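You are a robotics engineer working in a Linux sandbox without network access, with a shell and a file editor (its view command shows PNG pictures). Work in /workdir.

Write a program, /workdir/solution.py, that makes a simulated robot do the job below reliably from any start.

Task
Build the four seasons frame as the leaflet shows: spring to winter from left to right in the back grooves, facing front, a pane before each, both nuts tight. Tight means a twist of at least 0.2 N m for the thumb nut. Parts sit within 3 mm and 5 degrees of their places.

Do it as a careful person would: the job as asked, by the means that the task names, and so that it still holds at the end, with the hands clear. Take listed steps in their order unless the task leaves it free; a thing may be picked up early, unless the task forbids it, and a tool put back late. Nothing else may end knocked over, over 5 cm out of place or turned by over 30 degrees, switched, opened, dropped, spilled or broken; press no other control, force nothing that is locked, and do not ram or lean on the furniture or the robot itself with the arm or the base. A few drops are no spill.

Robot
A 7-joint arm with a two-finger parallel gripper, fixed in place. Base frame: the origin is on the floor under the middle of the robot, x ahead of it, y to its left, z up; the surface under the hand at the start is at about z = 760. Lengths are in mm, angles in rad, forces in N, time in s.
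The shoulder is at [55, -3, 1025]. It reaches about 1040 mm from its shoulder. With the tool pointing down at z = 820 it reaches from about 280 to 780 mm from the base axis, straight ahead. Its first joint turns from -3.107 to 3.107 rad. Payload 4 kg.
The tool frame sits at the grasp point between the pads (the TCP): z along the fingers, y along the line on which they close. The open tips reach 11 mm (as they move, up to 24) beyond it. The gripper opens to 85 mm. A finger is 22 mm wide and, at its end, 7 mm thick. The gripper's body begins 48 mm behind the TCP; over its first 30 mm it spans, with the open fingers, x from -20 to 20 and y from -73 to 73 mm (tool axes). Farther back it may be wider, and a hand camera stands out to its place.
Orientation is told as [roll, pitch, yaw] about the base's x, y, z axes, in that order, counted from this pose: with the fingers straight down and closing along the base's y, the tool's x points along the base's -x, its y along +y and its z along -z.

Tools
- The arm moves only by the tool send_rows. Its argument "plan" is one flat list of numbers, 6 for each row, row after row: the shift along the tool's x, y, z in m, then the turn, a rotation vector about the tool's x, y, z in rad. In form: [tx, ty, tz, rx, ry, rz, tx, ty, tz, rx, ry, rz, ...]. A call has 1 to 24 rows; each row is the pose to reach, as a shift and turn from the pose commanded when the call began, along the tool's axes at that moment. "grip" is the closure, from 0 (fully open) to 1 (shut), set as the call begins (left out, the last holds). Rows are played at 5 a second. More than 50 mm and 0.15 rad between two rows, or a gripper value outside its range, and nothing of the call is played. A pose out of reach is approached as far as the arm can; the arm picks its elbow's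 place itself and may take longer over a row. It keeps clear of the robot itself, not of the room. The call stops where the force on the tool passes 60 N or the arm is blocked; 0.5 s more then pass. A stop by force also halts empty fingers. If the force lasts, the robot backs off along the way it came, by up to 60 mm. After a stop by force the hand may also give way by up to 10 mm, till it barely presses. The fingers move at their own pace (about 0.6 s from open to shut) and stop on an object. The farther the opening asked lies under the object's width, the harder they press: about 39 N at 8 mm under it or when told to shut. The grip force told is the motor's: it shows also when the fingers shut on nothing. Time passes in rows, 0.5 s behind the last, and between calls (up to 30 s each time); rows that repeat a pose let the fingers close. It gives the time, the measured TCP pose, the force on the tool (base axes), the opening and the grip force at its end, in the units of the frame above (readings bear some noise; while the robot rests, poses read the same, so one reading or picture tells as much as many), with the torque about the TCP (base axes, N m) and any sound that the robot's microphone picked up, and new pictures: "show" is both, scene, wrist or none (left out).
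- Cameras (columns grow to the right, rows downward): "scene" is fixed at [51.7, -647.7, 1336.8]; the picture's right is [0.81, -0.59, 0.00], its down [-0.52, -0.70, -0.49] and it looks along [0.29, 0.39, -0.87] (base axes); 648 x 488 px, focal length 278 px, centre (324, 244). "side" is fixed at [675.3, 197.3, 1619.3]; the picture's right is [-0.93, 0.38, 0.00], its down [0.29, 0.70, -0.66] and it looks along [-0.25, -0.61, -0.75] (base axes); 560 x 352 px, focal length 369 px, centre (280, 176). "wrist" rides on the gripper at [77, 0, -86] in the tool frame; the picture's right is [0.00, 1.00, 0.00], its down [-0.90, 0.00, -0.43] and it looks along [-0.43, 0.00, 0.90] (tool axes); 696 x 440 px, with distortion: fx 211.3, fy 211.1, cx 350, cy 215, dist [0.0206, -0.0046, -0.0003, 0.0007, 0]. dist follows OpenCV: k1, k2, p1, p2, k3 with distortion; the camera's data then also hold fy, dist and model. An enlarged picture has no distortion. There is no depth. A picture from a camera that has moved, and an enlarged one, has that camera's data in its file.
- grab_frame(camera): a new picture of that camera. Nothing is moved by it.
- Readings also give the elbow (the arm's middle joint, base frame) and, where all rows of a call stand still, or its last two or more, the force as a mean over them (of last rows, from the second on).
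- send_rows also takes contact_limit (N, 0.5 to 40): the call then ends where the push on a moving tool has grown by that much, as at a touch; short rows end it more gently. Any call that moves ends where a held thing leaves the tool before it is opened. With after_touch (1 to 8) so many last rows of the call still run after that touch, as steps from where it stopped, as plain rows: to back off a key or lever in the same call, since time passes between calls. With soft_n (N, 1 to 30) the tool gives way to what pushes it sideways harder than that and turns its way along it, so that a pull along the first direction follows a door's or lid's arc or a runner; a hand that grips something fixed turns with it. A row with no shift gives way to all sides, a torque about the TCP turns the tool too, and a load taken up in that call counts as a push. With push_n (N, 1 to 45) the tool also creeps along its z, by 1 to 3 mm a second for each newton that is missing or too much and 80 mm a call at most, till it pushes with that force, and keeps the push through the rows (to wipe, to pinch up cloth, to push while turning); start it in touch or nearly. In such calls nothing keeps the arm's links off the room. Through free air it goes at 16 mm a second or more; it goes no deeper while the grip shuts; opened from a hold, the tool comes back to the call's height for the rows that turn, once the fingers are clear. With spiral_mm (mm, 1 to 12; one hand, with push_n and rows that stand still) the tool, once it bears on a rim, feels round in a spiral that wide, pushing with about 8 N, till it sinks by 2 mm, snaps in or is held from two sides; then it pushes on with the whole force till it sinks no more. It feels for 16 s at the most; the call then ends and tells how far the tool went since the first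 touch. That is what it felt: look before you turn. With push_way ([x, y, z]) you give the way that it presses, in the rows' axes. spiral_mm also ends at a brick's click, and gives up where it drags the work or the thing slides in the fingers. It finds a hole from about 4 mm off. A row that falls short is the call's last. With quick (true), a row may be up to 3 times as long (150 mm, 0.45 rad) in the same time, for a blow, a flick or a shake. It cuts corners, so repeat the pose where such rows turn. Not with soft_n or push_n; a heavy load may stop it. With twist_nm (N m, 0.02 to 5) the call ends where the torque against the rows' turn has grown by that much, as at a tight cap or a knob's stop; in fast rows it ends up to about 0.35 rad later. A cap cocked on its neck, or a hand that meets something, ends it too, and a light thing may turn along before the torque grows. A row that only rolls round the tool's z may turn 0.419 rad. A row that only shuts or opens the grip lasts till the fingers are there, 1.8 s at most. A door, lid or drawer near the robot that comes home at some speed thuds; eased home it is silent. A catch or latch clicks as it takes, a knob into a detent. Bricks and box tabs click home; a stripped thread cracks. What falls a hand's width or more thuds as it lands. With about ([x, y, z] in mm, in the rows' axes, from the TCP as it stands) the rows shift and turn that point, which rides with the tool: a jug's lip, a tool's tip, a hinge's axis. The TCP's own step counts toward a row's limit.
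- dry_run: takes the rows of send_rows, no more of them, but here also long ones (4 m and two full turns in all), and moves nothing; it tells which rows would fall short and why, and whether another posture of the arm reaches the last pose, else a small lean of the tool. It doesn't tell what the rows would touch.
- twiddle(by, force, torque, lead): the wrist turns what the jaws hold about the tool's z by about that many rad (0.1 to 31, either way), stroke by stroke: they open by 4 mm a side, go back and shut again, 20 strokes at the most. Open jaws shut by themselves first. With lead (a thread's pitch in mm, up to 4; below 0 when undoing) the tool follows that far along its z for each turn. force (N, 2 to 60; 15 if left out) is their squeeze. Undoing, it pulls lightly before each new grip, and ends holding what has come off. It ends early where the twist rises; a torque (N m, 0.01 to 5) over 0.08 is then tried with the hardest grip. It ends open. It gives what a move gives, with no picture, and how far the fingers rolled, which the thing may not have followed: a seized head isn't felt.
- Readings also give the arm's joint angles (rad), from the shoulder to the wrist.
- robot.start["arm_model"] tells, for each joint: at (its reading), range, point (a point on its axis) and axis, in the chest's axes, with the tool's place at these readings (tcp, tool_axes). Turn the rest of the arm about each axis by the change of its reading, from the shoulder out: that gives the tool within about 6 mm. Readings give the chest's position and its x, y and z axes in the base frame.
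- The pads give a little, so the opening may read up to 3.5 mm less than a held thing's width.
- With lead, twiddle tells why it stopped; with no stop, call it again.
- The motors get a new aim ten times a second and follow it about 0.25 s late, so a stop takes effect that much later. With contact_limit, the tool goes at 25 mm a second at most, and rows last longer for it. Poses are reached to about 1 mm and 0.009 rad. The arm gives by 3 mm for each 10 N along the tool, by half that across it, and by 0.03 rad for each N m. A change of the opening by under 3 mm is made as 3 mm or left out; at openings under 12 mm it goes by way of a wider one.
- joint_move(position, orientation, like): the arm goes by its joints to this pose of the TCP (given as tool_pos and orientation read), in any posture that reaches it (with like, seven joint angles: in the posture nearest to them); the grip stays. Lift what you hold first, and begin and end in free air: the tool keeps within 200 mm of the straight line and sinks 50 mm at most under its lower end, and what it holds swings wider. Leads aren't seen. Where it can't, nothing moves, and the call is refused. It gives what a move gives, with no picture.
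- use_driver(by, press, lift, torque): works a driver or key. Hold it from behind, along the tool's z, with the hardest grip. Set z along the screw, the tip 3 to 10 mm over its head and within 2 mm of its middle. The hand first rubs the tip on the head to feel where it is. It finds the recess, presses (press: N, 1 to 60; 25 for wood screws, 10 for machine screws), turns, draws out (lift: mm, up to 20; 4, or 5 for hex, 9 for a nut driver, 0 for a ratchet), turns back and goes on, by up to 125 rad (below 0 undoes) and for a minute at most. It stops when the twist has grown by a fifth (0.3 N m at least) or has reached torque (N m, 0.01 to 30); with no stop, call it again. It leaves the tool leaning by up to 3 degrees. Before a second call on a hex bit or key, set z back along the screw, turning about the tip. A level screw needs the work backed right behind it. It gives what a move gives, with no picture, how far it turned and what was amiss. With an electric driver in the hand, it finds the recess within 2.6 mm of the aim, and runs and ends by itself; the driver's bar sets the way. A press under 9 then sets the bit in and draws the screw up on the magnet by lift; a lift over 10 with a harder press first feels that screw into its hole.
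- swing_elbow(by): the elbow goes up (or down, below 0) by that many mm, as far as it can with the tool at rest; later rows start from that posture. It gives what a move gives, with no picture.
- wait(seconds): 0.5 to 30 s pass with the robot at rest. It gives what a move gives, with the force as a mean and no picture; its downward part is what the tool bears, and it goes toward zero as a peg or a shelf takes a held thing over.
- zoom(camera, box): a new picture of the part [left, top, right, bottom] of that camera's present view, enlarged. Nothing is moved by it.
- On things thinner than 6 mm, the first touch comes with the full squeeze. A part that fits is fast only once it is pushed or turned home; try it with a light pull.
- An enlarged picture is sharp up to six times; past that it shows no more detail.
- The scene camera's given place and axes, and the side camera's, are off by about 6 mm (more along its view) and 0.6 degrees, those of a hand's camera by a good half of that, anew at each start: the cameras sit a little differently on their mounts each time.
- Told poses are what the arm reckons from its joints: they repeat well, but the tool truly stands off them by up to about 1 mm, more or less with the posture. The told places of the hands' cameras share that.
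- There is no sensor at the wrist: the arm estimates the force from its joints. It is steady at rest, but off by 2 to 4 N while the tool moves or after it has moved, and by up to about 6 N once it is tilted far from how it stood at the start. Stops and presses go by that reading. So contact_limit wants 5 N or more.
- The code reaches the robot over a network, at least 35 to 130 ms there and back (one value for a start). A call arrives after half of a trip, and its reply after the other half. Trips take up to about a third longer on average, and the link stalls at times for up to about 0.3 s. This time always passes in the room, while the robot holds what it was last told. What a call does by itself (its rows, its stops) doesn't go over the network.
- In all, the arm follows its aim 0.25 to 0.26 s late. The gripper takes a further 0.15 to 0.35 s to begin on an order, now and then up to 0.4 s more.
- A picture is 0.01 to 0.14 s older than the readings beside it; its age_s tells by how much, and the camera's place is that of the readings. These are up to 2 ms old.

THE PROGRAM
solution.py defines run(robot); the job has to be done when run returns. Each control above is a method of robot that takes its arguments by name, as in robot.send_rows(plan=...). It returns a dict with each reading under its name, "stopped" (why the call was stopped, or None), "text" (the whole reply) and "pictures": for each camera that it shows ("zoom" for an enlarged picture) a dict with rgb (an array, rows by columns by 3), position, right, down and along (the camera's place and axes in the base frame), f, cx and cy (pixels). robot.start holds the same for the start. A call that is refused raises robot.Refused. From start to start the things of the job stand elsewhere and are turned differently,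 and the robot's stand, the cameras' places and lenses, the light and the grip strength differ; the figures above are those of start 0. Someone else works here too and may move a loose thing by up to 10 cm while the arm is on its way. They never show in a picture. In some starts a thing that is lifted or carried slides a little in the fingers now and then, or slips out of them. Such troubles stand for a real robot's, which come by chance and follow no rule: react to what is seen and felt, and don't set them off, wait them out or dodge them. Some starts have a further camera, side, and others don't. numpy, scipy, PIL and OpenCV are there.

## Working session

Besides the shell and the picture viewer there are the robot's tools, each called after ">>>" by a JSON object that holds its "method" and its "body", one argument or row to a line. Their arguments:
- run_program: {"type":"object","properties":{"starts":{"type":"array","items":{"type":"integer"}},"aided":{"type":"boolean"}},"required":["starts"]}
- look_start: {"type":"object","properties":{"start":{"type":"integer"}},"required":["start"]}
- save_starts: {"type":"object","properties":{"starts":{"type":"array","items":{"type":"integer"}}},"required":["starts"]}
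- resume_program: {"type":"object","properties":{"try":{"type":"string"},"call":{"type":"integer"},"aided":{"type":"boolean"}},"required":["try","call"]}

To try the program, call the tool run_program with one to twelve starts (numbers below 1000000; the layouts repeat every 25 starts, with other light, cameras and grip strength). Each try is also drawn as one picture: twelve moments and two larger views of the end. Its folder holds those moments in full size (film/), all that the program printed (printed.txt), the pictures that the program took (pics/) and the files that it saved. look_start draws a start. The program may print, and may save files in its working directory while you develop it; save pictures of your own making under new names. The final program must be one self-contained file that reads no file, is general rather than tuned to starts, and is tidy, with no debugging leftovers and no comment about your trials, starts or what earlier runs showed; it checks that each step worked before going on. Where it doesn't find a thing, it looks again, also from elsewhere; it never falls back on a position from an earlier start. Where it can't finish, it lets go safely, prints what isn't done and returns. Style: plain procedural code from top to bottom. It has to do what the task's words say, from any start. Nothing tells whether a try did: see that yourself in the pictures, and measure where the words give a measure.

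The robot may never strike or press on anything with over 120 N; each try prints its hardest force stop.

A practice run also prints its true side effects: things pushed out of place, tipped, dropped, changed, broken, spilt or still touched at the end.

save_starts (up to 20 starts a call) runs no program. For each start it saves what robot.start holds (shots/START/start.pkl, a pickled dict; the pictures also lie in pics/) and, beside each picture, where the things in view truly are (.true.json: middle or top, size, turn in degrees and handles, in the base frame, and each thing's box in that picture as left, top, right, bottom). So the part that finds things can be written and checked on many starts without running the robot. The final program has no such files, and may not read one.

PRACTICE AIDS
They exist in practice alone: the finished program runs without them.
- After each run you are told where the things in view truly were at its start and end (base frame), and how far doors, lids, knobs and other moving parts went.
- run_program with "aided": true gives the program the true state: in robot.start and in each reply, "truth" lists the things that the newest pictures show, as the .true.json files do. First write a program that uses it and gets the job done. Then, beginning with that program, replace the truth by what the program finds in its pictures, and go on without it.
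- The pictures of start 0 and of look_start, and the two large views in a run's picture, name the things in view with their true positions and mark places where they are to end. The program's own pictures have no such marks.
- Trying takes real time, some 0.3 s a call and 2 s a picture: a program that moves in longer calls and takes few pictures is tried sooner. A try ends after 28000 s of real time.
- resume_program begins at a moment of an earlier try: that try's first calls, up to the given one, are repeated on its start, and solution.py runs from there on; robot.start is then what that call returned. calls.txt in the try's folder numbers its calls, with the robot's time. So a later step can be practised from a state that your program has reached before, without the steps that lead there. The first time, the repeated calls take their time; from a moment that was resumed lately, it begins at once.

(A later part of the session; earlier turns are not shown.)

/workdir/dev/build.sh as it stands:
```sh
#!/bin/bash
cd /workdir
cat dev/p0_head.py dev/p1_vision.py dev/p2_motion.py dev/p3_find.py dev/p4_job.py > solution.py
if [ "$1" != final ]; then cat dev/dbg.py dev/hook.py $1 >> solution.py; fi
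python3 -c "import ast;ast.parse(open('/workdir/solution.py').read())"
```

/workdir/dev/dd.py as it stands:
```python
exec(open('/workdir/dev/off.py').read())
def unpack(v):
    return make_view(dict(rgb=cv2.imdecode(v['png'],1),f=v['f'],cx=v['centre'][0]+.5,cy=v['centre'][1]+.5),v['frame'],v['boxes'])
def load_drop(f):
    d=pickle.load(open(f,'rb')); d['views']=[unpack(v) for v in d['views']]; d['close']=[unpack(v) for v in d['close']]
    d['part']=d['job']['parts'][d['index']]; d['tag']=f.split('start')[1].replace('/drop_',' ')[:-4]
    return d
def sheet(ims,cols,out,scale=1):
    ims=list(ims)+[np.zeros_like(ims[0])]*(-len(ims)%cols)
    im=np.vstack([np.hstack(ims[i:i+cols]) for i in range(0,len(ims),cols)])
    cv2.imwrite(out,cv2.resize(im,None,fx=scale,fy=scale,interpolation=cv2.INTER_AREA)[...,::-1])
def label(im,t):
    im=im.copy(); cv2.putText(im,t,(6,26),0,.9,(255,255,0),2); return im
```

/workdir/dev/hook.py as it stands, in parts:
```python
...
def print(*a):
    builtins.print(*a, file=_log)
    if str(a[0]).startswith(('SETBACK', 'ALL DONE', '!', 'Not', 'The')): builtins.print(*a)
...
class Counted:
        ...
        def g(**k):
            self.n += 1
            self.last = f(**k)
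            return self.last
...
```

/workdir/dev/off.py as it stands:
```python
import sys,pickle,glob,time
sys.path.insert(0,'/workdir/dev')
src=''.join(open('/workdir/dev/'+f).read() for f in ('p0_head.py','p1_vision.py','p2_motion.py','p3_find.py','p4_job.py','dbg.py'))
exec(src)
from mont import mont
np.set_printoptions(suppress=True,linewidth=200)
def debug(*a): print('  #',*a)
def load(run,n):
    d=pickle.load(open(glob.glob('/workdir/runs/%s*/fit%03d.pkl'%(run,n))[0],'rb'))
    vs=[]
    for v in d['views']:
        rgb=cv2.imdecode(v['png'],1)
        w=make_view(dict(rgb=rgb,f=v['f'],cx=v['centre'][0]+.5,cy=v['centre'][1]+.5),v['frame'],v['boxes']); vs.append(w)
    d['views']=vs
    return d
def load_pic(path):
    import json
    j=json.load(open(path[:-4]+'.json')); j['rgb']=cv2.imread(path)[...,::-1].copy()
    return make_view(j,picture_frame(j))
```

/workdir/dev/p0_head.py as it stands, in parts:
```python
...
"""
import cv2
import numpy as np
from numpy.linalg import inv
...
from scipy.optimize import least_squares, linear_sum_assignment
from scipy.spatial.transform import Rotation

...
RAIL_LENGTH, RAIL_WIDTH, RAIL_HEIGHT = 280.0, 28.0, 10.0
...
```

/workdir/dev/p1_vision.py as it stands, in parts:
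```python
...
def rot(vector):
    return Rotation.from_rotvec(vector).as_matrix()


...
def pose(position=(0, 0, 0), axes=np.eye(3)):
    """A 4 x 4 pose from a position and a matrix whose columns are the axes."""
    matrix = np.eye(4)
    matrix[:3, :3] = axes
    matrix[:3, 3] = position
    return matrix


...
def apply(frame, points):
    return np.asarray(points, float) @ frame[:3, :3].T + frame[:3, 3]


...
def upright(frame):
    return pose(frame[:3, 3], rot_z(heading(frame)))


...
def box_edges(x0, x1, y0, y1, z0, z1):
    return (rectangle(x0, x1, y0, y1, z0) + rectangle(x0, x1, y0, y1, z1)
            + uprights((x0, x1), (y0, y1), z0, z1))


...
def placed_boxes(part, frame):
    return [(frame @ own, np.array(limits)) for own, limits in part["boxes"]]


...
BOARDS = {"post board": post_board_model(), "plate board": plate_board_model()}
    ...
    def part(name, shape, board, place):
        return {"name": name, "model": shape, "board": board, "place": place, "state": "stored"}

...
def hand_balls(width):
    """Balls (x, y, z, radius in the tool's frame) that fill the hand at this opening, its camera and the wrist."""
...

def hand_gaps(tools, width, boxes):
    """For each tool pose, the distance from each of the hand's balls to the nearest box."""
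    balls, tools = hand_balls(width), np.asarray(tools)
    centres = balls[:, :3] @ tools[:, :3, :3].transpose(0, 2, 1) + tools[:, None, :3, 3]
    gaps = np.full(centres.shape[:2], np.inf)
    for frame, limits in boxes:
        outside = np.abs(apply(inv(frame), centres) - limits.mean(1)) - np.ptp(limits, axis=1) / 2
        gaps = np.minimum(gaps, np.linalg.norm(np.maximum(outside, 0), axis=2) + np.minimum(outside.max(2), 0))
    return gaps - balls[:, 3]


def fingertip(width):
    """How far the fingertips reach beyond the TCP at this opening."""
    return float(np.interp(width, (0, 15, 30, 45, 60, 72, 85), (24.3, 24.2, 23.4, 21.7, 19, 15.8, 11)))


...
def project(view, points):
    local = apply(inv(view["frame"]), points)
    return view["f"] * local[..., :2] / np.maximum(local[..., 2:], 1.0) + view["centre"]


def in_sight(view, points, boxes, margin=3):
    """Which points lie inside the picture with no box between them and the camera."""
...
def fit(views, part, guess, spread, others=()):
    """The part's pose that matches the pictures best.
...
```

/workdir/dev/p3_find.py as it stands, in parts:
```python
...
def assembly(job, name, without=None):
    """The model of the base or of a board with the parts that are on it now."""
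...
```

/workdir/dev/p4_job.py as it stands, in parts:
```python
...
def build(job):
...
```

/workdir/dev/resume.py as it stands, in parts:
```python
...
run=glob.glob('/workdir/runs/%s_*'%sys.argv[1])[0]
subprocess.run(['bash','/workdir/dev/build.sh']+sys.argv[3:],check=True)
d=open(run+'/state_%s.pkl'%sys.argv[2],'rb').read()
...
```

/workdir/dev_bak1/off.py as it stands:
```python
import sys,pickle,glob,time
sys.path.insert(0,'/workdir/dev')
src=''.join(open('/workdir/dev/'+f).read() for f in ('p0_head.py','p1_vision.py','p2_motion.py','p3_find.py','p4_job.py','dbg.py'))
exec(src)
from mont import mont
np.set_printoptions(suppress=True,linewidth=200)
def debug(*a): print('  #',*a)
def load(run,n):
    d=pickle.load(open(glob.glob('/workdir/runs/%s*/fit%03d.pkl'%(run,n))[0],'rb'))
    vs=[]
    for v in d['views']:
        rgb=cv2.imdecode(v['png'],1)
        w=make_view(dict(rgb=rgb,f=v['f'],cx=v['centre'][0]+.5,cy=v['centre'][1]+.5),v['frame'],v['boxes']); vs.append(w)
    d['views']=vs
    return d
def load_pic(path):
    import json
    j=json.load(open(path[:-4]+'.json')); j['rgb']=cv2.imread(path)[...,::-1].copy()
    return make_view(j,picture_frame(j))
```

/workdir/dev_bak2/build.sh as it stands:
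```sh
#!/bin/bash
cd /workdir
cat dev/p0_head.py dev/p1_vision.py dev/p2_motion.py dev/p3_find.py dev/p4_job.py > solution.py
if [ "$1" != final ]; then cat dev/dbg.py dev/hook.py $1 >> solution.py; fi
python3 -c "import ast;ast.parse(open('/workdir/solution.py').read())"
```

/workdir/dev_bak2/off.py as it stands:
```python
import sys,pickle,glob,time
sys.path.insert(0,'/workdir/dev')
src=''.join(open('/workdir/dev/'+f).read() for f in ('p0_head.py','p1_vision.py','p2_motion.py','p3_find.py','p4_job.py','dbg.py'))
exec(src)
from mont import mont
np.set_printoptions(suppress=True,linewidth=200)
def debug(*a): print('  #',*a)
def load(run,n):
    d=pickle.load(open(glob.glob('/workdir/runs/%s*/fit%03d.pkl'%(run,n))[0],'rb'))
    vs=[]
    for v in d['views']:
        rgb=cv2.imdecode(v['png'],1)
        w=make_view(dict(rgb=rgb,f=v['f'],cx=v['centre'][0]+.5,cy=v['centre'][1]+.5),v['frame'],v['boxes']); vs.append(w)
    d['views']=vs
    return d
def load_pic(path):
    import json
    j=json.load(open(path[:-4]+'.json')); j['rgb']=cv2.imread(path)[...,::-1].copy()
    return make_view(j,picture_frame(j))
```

View /workdir/pics/m1.png

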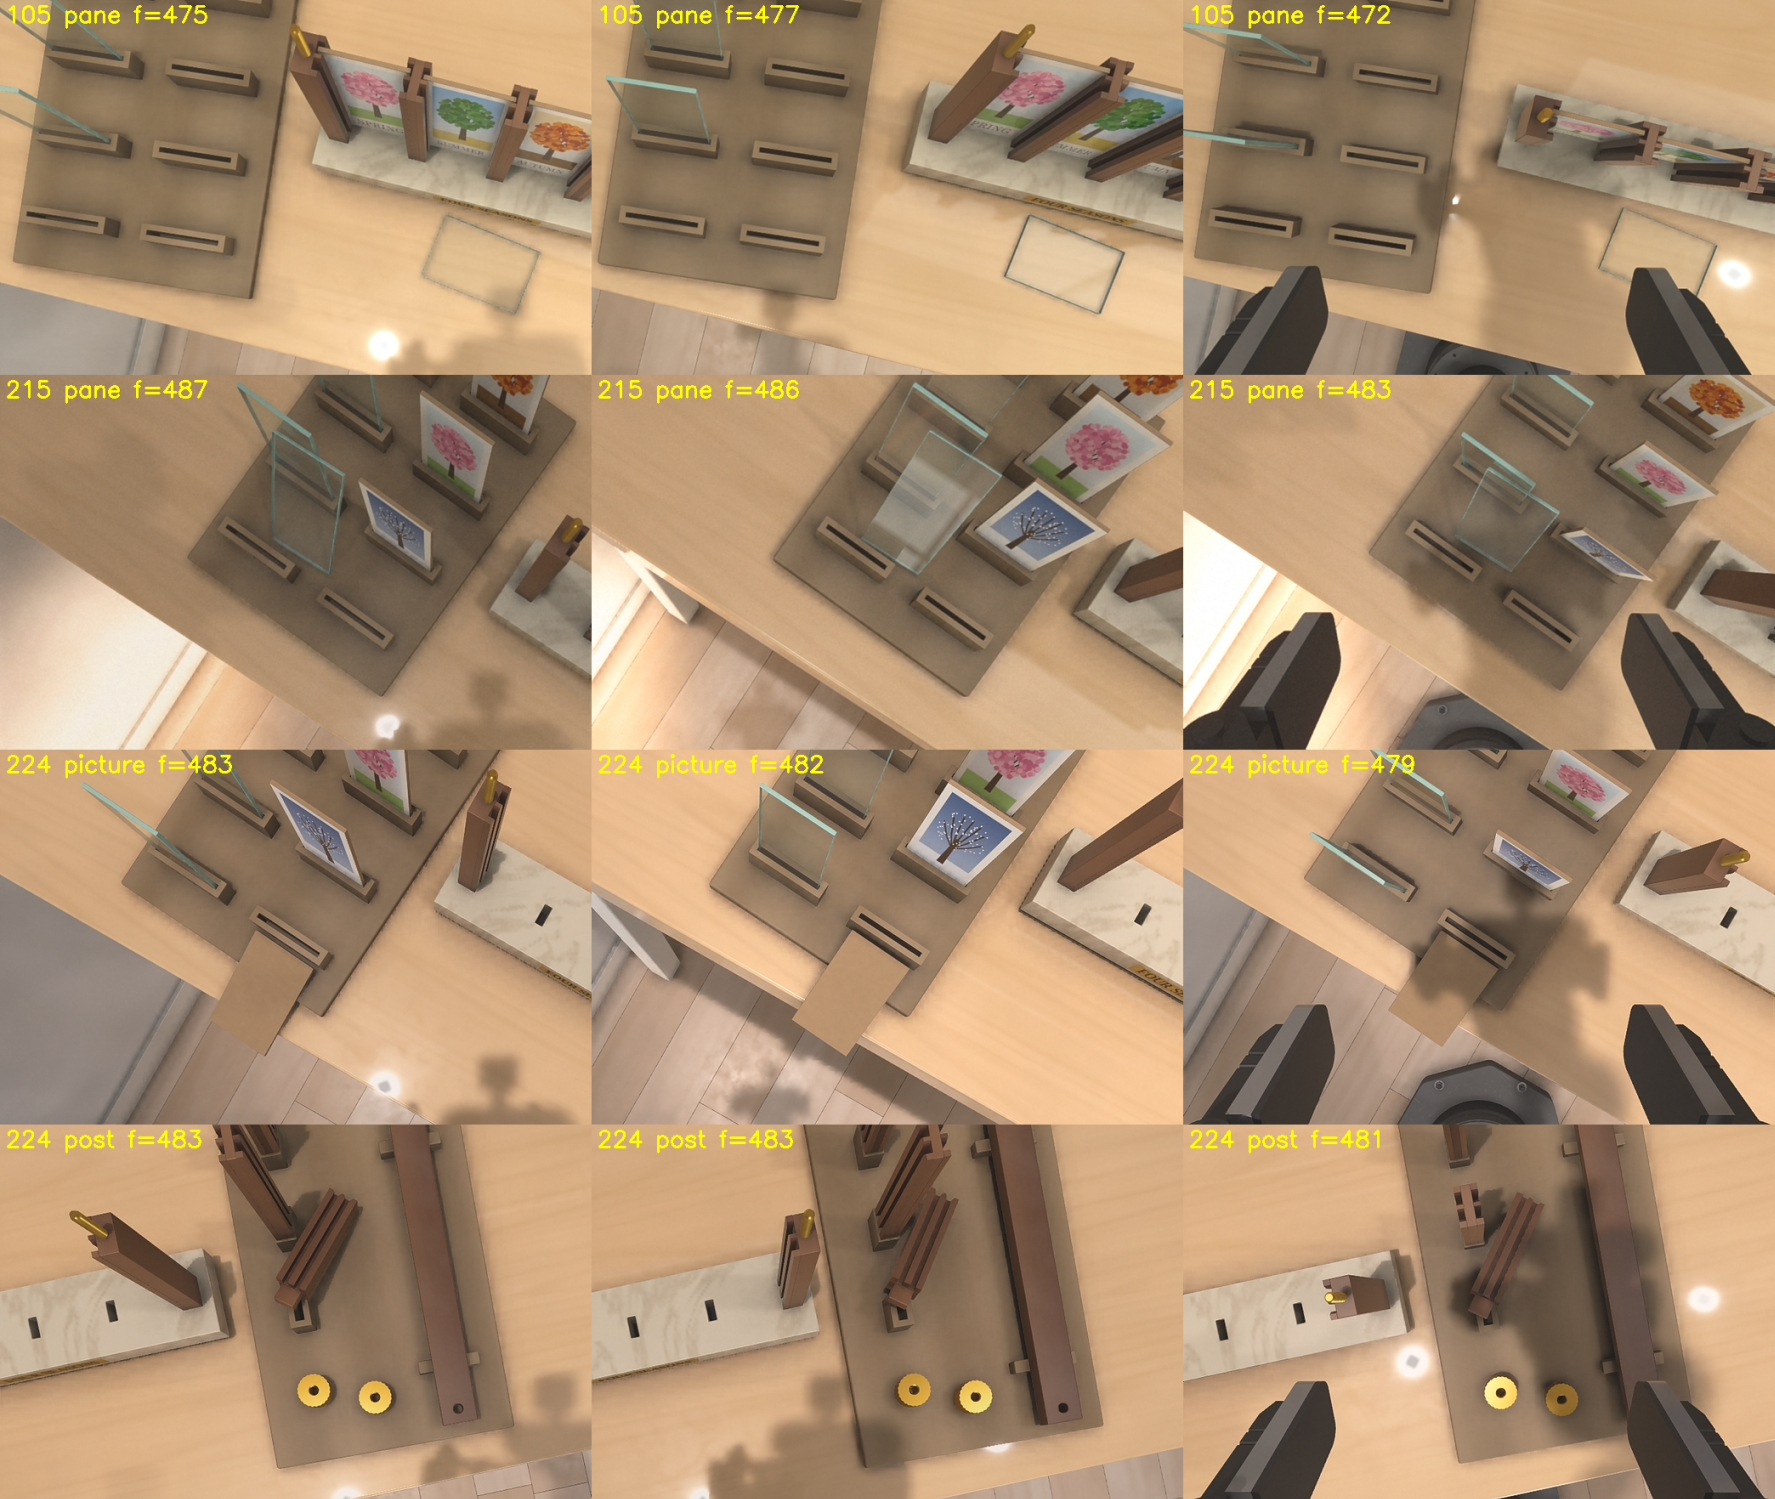

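```bash
cd /workdir; python3 - <<'E'
p='dev/p1_vision.py'; s=open(p).read()
a=s.index('def hand_gaps('); b=s.index('def fingertip(width):')
s=s[:a]+'''def carried(frames, points):
    """Where the same points lie for each of many poses."""
    frames = np.asarray(frames)
    return points @ frames[:, :3, :3].transpose(0, 2, 1) + frames[:, None, :3, 3]


def box_gaps(points, boxes):
    """The distance from each point to the nearest box; negative inside one."""
    gaps = np.full(points.shape[:-1], np.inf)
    for frame, limits in boxes:
        outside = np.abs(apply(inv(frame), points) - limits.mean(1)) - np.ptp(limits, axis=1) / 2
        gaps = np.minimum(gaps, np.linalg.norm(np.maximum(outside, 0), axis=-1) + np.minimum(outside.max(-1), 0))
    return gaps


def hand_gaps(tools, width, boxes):
    """For each tool pose, the distance from each of the hand's balls to the nearest box."""
    balls = hand_balls(width)
    return box_gaps(carried(tools, balls[:, :3]), boxes) - balls[:, 3]


'''+s[b:]
open(p,'w').write(s)
E
cat > dev/p1b_search.py <<'E'


# ---------------------------------------------------------------- searching pictures for a part in any pose

def line_maps(view, lines, width):
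    """For each of twelve directions, a map of how near each pixel is to a line that runs that way."""
    canvas = np.full((12, *view["rgb"].shape[:2]), 255, np.uint8)
    for start, end in lines:
        turn = np.arctan2(*(end - start)[::-1]) * 12 / np.pi
        for index in range(int(np.ceil(turn - 0.8)), int(np.floor(turn + 0.8)) + 1):
            cv2.line(canvas[index % 12], *(tuple(np.rint(p).astype(int).tolist()) for p in (start, end)), 0)
    maps = np.exp(-0.5 * (np.array([cv2.distanceTransform(c, cv2.DIST_L2, 3) for c in canvas]).clip(0, 50) / width) ** 2)
    maps[:, [0, -1]] = maps[:, :, [0, -1]] = 0
    return maps


def on_lines(maps, lines):
    """The share of each line, given by its end pixels, that the maps show."""
    along = lines[..., 1, :] - lines[..., 0, :]
    index = np.rint(np.arctan2(along[..., 1], along[..., 0]) * 12 / np.pi).astype(int) % 12
    pixels = lines[..., :1, :] + np.linspace(0.06, 0.94, 8)[:, None] * along[..., None, :]
    pixels = np.clip(np.rint(pixels).astype(int), 0, np.array(maps.shape[:0:-1]) - 1)
    return maps[index[..., None], pixels[..., 1], pixels[..., 0]].mean(-1)


def strange_lines(view, boxes):
    """The straight edges in a view that none of the known boxes accounts for."""
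    lines = []
    for channel, gain in zip(view["features"].transpose(2, 0, 1), (110, 250, 250)):
        grey = np.clip(128 + gain * (channel - np.median(channel)), 0, 255).astype(np.uint8)
        found = cv2.createLineSegmentDetector().detect(grey)[0]
        lines += [] if found is None else list(found.reshape(-1, 2, 2))
    lines = np.array([line for line in lines if np.linalg.norm(line[1] - line[0]) > 10]).reshape(-1, 2, 2)
    edges = np.concatenate([apply(frame, box_edges(*limits.ravel())) for frame, limits in boxes])
    steps = np.linspace(edges[:, 0], edges[:, 1], 7, axis=1)
    pieces = np.stack([steps[:, :-1], steps[:, 1:]], axis=2).reshape(-1, 2, 3)
    known = project(view, pieces[in_sight(view, pieces.mean(1), boxes, -100)])
    return lines[on_lines(line_maps(view, known, 2.0), lines) < 0.7]


def sight_rays(view, pixels):
    return np.concatenate([(pixels - view["centre"]) / view["f"], np.ones_like(pixels[..., :1])], -1) @ view["frame"][:3, :3].T


def lines_in_space(views, lines, maps, table):
    """The clearest straight edges above the table that several views agree on."""
    found = []
    for first, second in permutations(range(len(views)), 2):
        eye, other_eye = views[first]["frame"][:3, 3], views[second]["frame"][:3, 3]
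        rays = sight_rays(views[first], lines[first])
        normals = np.cross(*sight_rays(views[second], lines[second]).transpose(1, 0, 2))
        depth = (normals @ (other_eye - eye)) / (rays @ normals.T + 1e-12)
        ends = (eye + depth[..., None] * rays[:, :, None]).transpose(0, 2, 1, 3).reshape(-1, 2, 3)
        length = np.linalg.norm(ends[:, 1] - ends[:, 0], axis=1)
        found.append(ends[(np.abs(ends[..., 2] - table - 70).max(1) < 78) & (length > 22) & (length < RAIL_LENGTH)])
    ends = np.concatenate(found)
    shown = np.mean([on_lines(m, project(v, ends)) for v, m in zip(views, maps)], axis=0)
    ends = ends[np.argsort(-shown ** 3 * np.minimum(np.linalg.norm(ends[:, 1] - ends[:, 0], axis=1), 80))[:1500]]
    chosen = []
    for line in ends:
        if len(chosen) < 50 and not any(min(np.abs(line - c).max(), np.abs(line[::-1] - c).max()) < 5 for c in chosen):
            chosen.append(line)
    return chosen


def boxes_along(line, half):
    """Poses of a box with these half sizes that have one of its long edges on the line."""
    length = np.linalg.norm(line[1] - line[0])
    way = (line[1] - line[0]) / length
    first = Rotation.align_vectors([way], [(0, 0, 1)])[0].as_matrix()
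    turns = first @ rot(np.outer(np.radians(np.arange(0, 360, 5)), (0, 0, 1)))
    frames = []
    for axis in np.flatnonzero((half > 20) & (2 * half > length - 6)):
        order = np.roll([0, 1, 2], 2 - axis)
        spare = max(half[axis] - length / 2, 0) + 2
        for slide, side in product(np.linspace(-spare, spare, 2 + int(spare / 2)), (-1, 1)):
            batch = np.tile(np.eye(4), (len(turns), 1, 1))
            batch[:, :3, order] = turns
            batch[:, :3, 3] = line.mean(0) + turns @ (half[order[0]], side * half[order[1]], slide)
            frames.append(batch)
    return np.concatenate(frames) if frames else np.zeros((0, 4, 4))


def search_views(views, part, boxes, table):
    """Likely poses of a part that may lie or lean anywhere among the known boxes, the likeliest first."""
    lines = [strange_lines(view, boxes) for view in views]
    maps = [line_maps(view, found, 1.8) for view, found in zip(views, lines)]
    limits = np.array(part["bulk"], float).reshape(3, 2)
    half = np.ptp(limits, axis=1) / 2
    edges = np.array(box_edges(*np.outer(half, (-1, 1)).ravel()))
    weights = np.linalg.norm(edges[:, 1] - edges[:, 0], axis=1).clip(0, 80)
    edges, weights = edges[weights > 9], weights[weights > 9]
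    grid = np.array(list(product(*[np.linspace(-h, h, 2 + int(h / 5)) for h in half])))
    guesses = []
    for line in lines_in_space(views, lines, maps, table):
        frames = boxes_along(line, half)
        ends = carried(frames, edges.reshape(-1, 3)).reshape(len(frames), len(edges), 2, 3)
        score = sum(on_lines(m, project(v, ends)) @ weights for v, m in zip(views, maps)) / weights.sum() / len(views)
        best = np.argsort(-score)[:12]
        gaps = box_gaps(carried(frames[best], grid), boxes).min(1)
        guesses += list(zip(score[best] - 0.03 * np.maximum(np.abs(gaps) - 3, 0), frames[best]))
    chosen = []
    for score, frame in sorted(guesses, key=lambda g: -g[0]):
        points = apply(frame, edges[:, 0])
        if len(chosen) < 8 and all(cdist(points, other).min(1).max() > 7 for _, other in chosen):
            chosen.append((frame @ pose(-limits.mean(1)), points))
            debug(round(score, 2), frame[:3, 3].round())
    return [frame for frame, _ in chosen]
E
python3 - <<'E'
p='/workdir/dev/p0_head.py'; s=open(p).read()
s=s.replace('import cv2\n','from itertools import permutations, product\n\nimport cv2\n').replace('from scipy.spatial.transform','from scipy.spatial.distance import cdist\nfrom scipy.spatial.transform')
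open(p,'w').write(s)
for p in ('/workdir/dev/build.sh','/workdir/dev/off.py'):
    s=open(p).read()
    s=s.replace("dev/p1_vision.py ","dev/p1_vision.py dev/p1b_search.py ").replace("'p1_vision.py',","'p1_vision.py','p1b_search.py',")
    open(p,'w').write(s)
E
cat > dev/t1.py <<'E'
exec(open('/workdir/dev/dd.py').read())
def debug(*a): LOG.append(a)
BULK={'post':(-12,12,-7,7,14,102),'picture':(-28,28,-1.5,1.5,0,86),'pane':(-28,28,-1.5,1.5,0,86),'rail':(-140,140,-14,14,0,10)}
MID={'post':(0,0,51),'picture':(0,0,43),'pane':(0,0,43),'rail':(0,0,5)}
ims=[]
for k in sys.argv[1:]:
  for f in sorted(glob.glob('runs/018*/drop_%s.pkl'%k)):
    d=load_drop(f); job=d['job']; part=d['part']; LOG=[]; t=time.time()
    views=d['views']
    for name in ('base',*BOARDS):
        r=fit(views,assembly(job,name),job[name],(4,4,2,.002,.002,.012))
        if r['quality']>.3 and r['count']>40: job[name]=upright(r['frame'])
    boxes=[b for n in ('base',*BOARDS) for b in placed_boxes(assembly(job,n),job[n])]
    boxes+=[(job['base'],np.array([[-600,600],[-150,500],[-60,-20.]]))]
    shape=dict(part['model'],bulk=BULK[k])
    t1=time.time()
    G=search_views(views,shape,boxes,760)
    c=np.array(d['truth'][0]['centre'])
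    t2=time.time()
    R=[fit(views,shape,g,(2,2,3,.05,.05,.1) if k!='rail' else (3,2,2,.1,.02,.02),boxes) for g in G]
    print(d['tag'],d['truth'][0]['tilt'],'t %.1f %.1f %.1f'%(t1-t,t2-t1,time.time()-t2),' '.join('[%.2f e%d>%d q%.2f]'%(l[0],np.linalg.norm(apply(g,MID[k])-c),np.linalg.norm(apply(r['frame'],MID[k])-c),r['quality']) for l,g,r in list(zip(LOG,G,R))[:5]),flush=True)
E
python3 dev/t1.py pane picture > /tmp/a.txt 2>&1 & python3 dev/t1.py post rail > /tmp/b.txt 2>&1; wait; cat /tmp/a.txt /tmp/b.txt
```

```text
105 pane 90 t 0.8 2.2 1.1 [0.86 e2>3 q0.57] [0.83 e2>3 q0.60] [0.82 e3>3 q0.60] [0.72 e2>3 q0.49] [0.70 e6>2 q0.50]
109 pane 36 t 0.7 2.0 0.7 [0.87 e1>1 q0.53] [0.83 e4>0 q0.53] [0.78 e2>0 q0.53] [0.72 e5>0 q0.50] [0.72 e7>3 q0.43]
110 pane 34 t 0.5 2.7 1.1 [0.88 e1>1 q0.60] [0.87 e4>1 q0.61] [0.80 e107>107 q0.59] [0.78 e3>1 q0.60] [0.76 e107>107 q0.59]
114 pane 90 t 0.7 3.3 1.2 [0.91 e0>2 q0.52] [0.88 e2>2 q0.50] [0.86 e3>1 q0.41] [0.84 e4>1 q0.45] [0.81 e5>1 q0.42]
202 pane 7 t 0.6 2.2 0.9 [0.62 e2>2 q0.58] [0.59 e40>41 q0.52] [0.58 e40>40 q0.39] [0.57 e40>40 q0.45] [0.54 e41>41 q0.33]
203 pane 89 t 0.8 2.1 0.9 [0.91 e1>0 q0.51] [0.90 e1>0 q0.48] [0.89 e3>1 q0.50] [0.86 e2>1 q0.50] [0.84 e4>0 q0.50]
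207 pane 90 t 0.9 1.4 0.7 [0.91 e2>2 q0.54] [0.84 e6>2 q0.53] [0.82 e1>1 q0.50] [0.82 e5>4 q0.45] [0.77 e7>2 q0.54]
215 pane 36 t 0.3 1.6 1.1 [0.91 e3>1 q0.61] [0.87 e1>1 q0.61] [0.80 e1>1 q0.62] [0.78 e8>1 q0.62] [0.74 e3>1 q0.61]
216 pane 1 t 0.5 1.7 0.7 [0.66 e7>1 q0.60] [0.63 e14>17 q0.40] [0.62 e3>1 q0.60] [0.58 e4>1 q0.60] [0.57 e2>2 q0.56]
220 pane 33 t 0.4 2.4 1.2 [0.90 e1>0 q0.66] [0.67 e6>0 q0.66] [0.60 e13>13 q0.42] [0.60 e3>0 q0.66] [0.58 e6>0 q0.66]
222 pane 102 t 0.6 2.5 1.1 [0.74 e3>2 q0.55] [0.73 e1>0 q0.54] [0.68 e131>131 q0.62] [0.59 e3>3 q0.51] [0.59 e132>131 q0.61]
224 pane 0 t 0.4 2.6 0.9 [0.68 e3>0 q0.70] [0.62 e1>0 q0.70] [0.61 e185>187 q0.59] [0.60 e7>1 q0.70] [0.57 e188>187 q0.61]
109 picture 90 t 0.8 2.1 1.1 [0.79 e2>1 q0.55] [0.68 e3>1 q0.51] [0.65 e4>1 q0.56] [0.56 e6>1 q0.55] [0.55 e13>14 q0.38]
110 picture 1 t 0.5 2.3 1.1 [0.84 e1>1 q0.69] [0.66 e4>1 q0.69] [0.58 e7>1 q0.69] [0.58 e3>1 q0.69] [0.55 e4>1 q0.68]
114 picture 0 t 0.6 3.1 1.3 [0.56 e2>1 q0.57] [0.55 e13>9 q0.37] [0.50 e8>1 q0.55] [0.47 e115>115 q0.31] [0.47 e4>1 q0.49]
202 picture 17 t 0.5 2.0 1.1 [0.68 e2>2 q0.53] [0.65 e6>2 q0.53] [0.62 e12>15 q0.33] [0.61 e4>2 q0.53] [0.58 e9>2 q0.53]
215 picture 1 t 0.7 2.0 1.0 [0.72 e2>0 q0.55] [0.57 e1>0 q0.55] [0.57 e4>0 q0.54] [0.53 e7>1 q0.55] [0.50 e15>10 q0.43]
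216 picture 1 t 0.7 2.1 1.0 [0.65 e4>1 q0.44] [0.57 e3>1 q0.43] [0.47 e78>77 q0.27] [0.43 e95>95 q0.24] [0.43 e124>125 q0.33]
222 picture 2 t 0.7 3.0 1.2 [0.68 e1>1 q0.62] [0.61 e4>1 q0.62] [0.61 e8>1 q0.62] [0.59 e6>1 q0.62] [0.47 e52>49 q0.36]
224 picture 102 t 0.5 2.0 0.9 [0.90 e1>1 q0.64] [0.83 e4>1 q0.62] [0.76 e6>1 q0.62] [0.72 e3>2 q0.43] [0.64 e7>7 q0.41]
110 post 86 t 0.6 2.4 1.9 [0.65 e1>0 q0.53] [0.64 e4>4 q0.34] [0.64 e13>15 q0.38] [0.62 e16>15 q0.41] [0.61 e8>10 q0.34]
202 post 90 t 0.6 2.7 1.8 [0.71 e11>11 q0.53] [0.62 e7>10 q0.28] [0.61 e12>15 q0.35] [0.60 e18>11 q0.53] [0.60 e8>7 q0.29]
215 post 0 t 0.6 2.8 1.3 [0.52 e3>1 q0.60] [0.43 e13>7 q0.50] [0.39 e14>17 q0.39] [0.39 e25>23 q0.17] [0.39 e6>5 q0.39]
224 post 101 t 0.5 2.3 1.6 [0.70 e12>13 q0.50] [0.63 e15>13 q0.35] [0.63 e6>8 q0.33] [0.63 e12>13 q0.41] [0.62 e5>3 q0.42]
105 rail 178 t 0.6 9.3 1.5 [0.74 e1>1 q0.47] [0.66 e5>1 q0.49] [0.64 e3>1 q0.50] [0.62 e5>1 q0.49] [0.61 e1>1 q0.49]
109 rail 0 t 0.8 11.5 1.8 [0.60 e1>0 q0.58] [0.52 e13>15 q0.56] [0.52 e16>15 q0.57] [0.52 e0>1 q0.50] [0.50 e7>7 q0.53]
114 rail 0 t 0.6 13.0 1.7 [0.58 e3>1 q0.51] [0.55 e5>1 q0.51] [0.54 e8>8 q0.44] [0.53 e2>1 q0.51] [0.52 e2>1 q0.49]
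203 rail 0 t 0.7 12.5 1.8 [0.74 e2>1 q0.46] [0.67 e2>1 q0.46] [0.62 e3>1 q0.47] [0.61 e6>7 q0.36] [0.61 e5>1 q0.47]
207 rail 0 t 0.7 10.6 1.2 [0.73 e1>0 q0.43] [0.69 e3>1 q0.43] [0.67 e2>0 q0.42] [0.62 e4>1 q0.43] [0.62 e3>0 q0.42]
215 rail 2 t 0.3 10.1 0.7 [0.70 e1>1 q0.48] [0.64 e3>1 q0.48] [0.61 e3>1 q0.47] [0.61 e4>1 q0.45] [0.60 e1>1 q0.48]
216 rail 10 t 0.3 8.7 1.2 [0.69 e0>0 q0.53] [0.64 e2>1 q0.51] [0.62 e4>0 q0.51] [0.60 e9>0 q0.51] [0.58 e4>0 q0.49]
220 rail 11 t 0.5 11.1 1.2 [0.70 e1>1 q0.47] [0.65 e1>0 q0.43] [0.64 e3>1 q0.45] [0.62 e2>1 q0.36] [0.62 e1>1 q0.47]
222 rail 173 t 0.5 11.7 1.0 [0.39 e6>3 q0.45] [0.38 e0>0 q0.55] [0.38 e4>1 q0.52] [0.36 e9>8 q0.39] [0.35 e3>1 q0.50]
224 rail 180 t 0.5 10.9 1.1 [0.67 e1>1 q0.65] [0.60 e3>1 q0.65] [0.60 e7>7 q0.58] [0.60 e3>1 q0.65] [0.60 e15>14 q0.54]
```

```bash
cd /workdir
python3 - <<'E'
exec(open('/workdir/dev/dd.py').read())
ims=[]
for f in ('105/drop_rail','224/drop_rail','114/drop_rail','207/drop_nut'):
    d=load_drop('runs/018_start%s.pkl'%f)
    ims.append(label(d['close'][0]['rgb'],d['tag']+' %d'%d['truth'][0]['tilt']))
sheet(ims,2,'pics/m1.png',.9)
E
```

```text
(no output)
```

View /workdir/pics/m1.png

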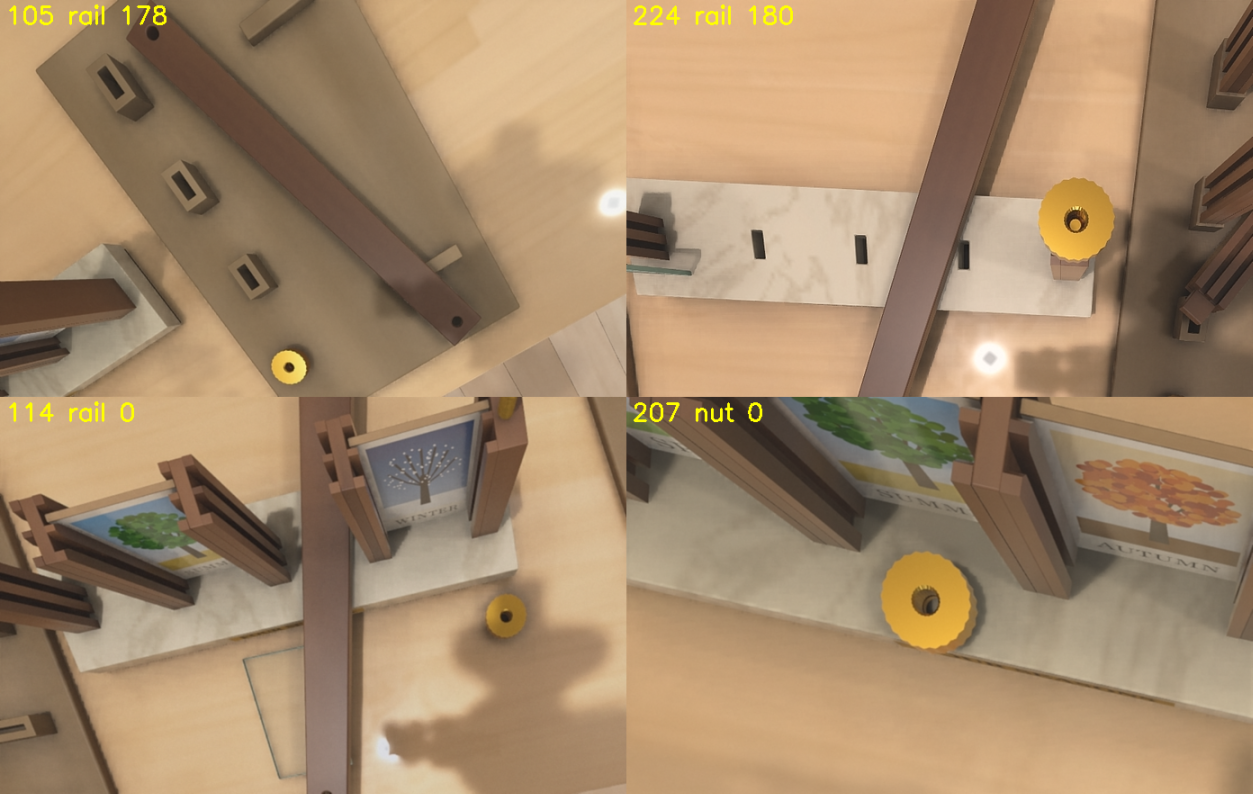

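```bash
cd /workdir; python3 - <<'E'
import glob,re,numpy as np
q=[];m=[]
for f in glob.glob('runs/01[678]_*/log.txt'):
    L=open(f).read().split('\n')
    for i,l in enumerate(L):
        if '# seated' in l:
            v=np.array(re.search(r'\[(.*?)\]',l)[1].split(),float); k=re.search(r"\('([\w ]+)'",l)
            Q=float(re.search(r'q=([\d.]+)',L[i-1])[1])
            m.append(((k[1].split()[-1] if k else '?'),Q,*v))
for k in set(x[0] for x in m):
    a=np.array([x[1:] for x in m if x[0]==k]); print(k,len(a),'q',np.percentile(a[:,0],[0,10,50]).round(2),'min',a[:,1:].min(0).round(2),'max',a[:,1:].max(0).round(2))
E
grep -h -B1 ' touched' runs/017_start{104,103,37}/log.txt | grep -v '^--' | cut -c1-100; ls shots | tr '\n' ' '; grep -A3 -h 'left the' runs/018_start220/log.txt | cut -c1-150
```

```text
post 57 q [0.73 0.77 0.79] min [-0.45 -0.5  -1.36 -0.   -0.01 -0.  ] max [0.51 0.51 0.4  0.   0.   0.  ]
nut 14 q [0.61 0.61 0.66] min [-0.14 -0.72  6.18 -0.   -0.   -0.01] max [1.06 0.43 7.76 0.   0.   0.01]
picture 55 q [0.72 0.78 0.8 ] min [-0.94 -0.32 -1.14 -0.   -0.   -0.02] max [0.95 1.36 1.95 0.01 0.01 0.01]
rail 7 q [0.41 0.43 0.55] min [-0.04  0.9  -4.44 -0.    0.   -0.  ] max [-0.    1.98 -2.75 -0.    0.    0.  ]
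pane 29 q [0.7  0.73 0.8 ] min [-0.79 -0.52 -1.11 -0.   -0.   -0.01] max [0.78 0.83 1.4  0.01 0.01 0.02]
  [479 s, call 329] stopped in row 9: the force on the tool changed by as much as was asked; the com
  touched t=480 [ 1.  -0.2  9.6 -0.   0.2 -0. ] F [-1.2 -0.1  3.7] w 25.6
  [524 s, call 363] stopped in row 6: the force on the tool changed by as much as was asked; the com
  touched t=524 [ 0.5  0.7 11.   0.  -0.  -0.1] F [ 0.5  1.2 -0.7] w 24.3
  [532 s, call 371] stopped in row 7: the force on the tool changed by as much as was asked; the com
  touched t=533 [ 0.3  0.2 12.8  0.1 -0.1  0.2] F [-1.8  1.1  4.9] w 24.3
  [538 s, call 377] stopped in row 7: the force on the tool changed by as much as was asked; the com
  touched t=540 [ 0.1 -0.  12.7 -0.2 -0.2 -0.2] F [-0.7 -0.2  4.2] w 24.3
  [546 s, call 384] stopped in row 8: the force on the tool changed by as much as was asked; the com
  touched t=547 [ 0.9 -0.6 10.1  0.1  0.5 -0.2] F [-1.3  0.7  6. ] w 24.3
  [490 s, call 323] stopped in row 7: the force on the tool changed by as much as was asked; the com
  touched t=491 [ 0.9 -0.1  9.6 -0.   0.1  0.2] F [-2.8 -0.3  4.6] w 25.6
  [525 s, call 345] stopped in row 10: the force on the tool changed by as much as was asked; the co
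  touched t=526 [ 0.3 -0.3  9.6  0.   0.1  0. ] F [ 0.3 -0.1  3.9] w 24.8
  [469 s, call 328] stopped in row 9: the force on the tool changed by as much as was asked; the com
  touched t=470 [ 0.2 -0.7  9.5 -0.1  0.  -0. ] F [-1.6  3.4  2. ] w 25.1
  [502 s, call 352] stopped in row 9: the force on the tool changed by as much as was asked; the com
  touched t=504 [ 0.5 -0.   9.4  0.1  0.3  0. ] F [-0.9 -0.1  2.2] w 25.7
0 1 10 11 12 13 14 15 16 17 18 19 2 20 21 22 23 24 25 26 27 28 29 3 30 31 32 33 34 35 36 37 38 39 4 5 6 7 8 9   [341 s, call 228] stopped in row 4: the held thing left the tool; the commanded pose is now the measured one
! setback nut the arm was stopped on its way stopped in row 4: the held thing left the tool; the commanded pose is now the measured one
! slip nut at [ 270. -107.] -> [ 269. -107.   -6.] 0
  fit055 sight_stored q=0.42 n=105 [ 316.4 -521.7  766.3] yaw -131.4 lean 0.1 d [-1.1  0.5 -0.4 -0.1 -0.   0. ]
  fit056 sight_stored q=0.35 n=65 [ 280.2 -563.   774.3] yaw -41.4 lean 0.3 d [ 0.1  0.1  0.  -0.2  0.  -0.1]
```

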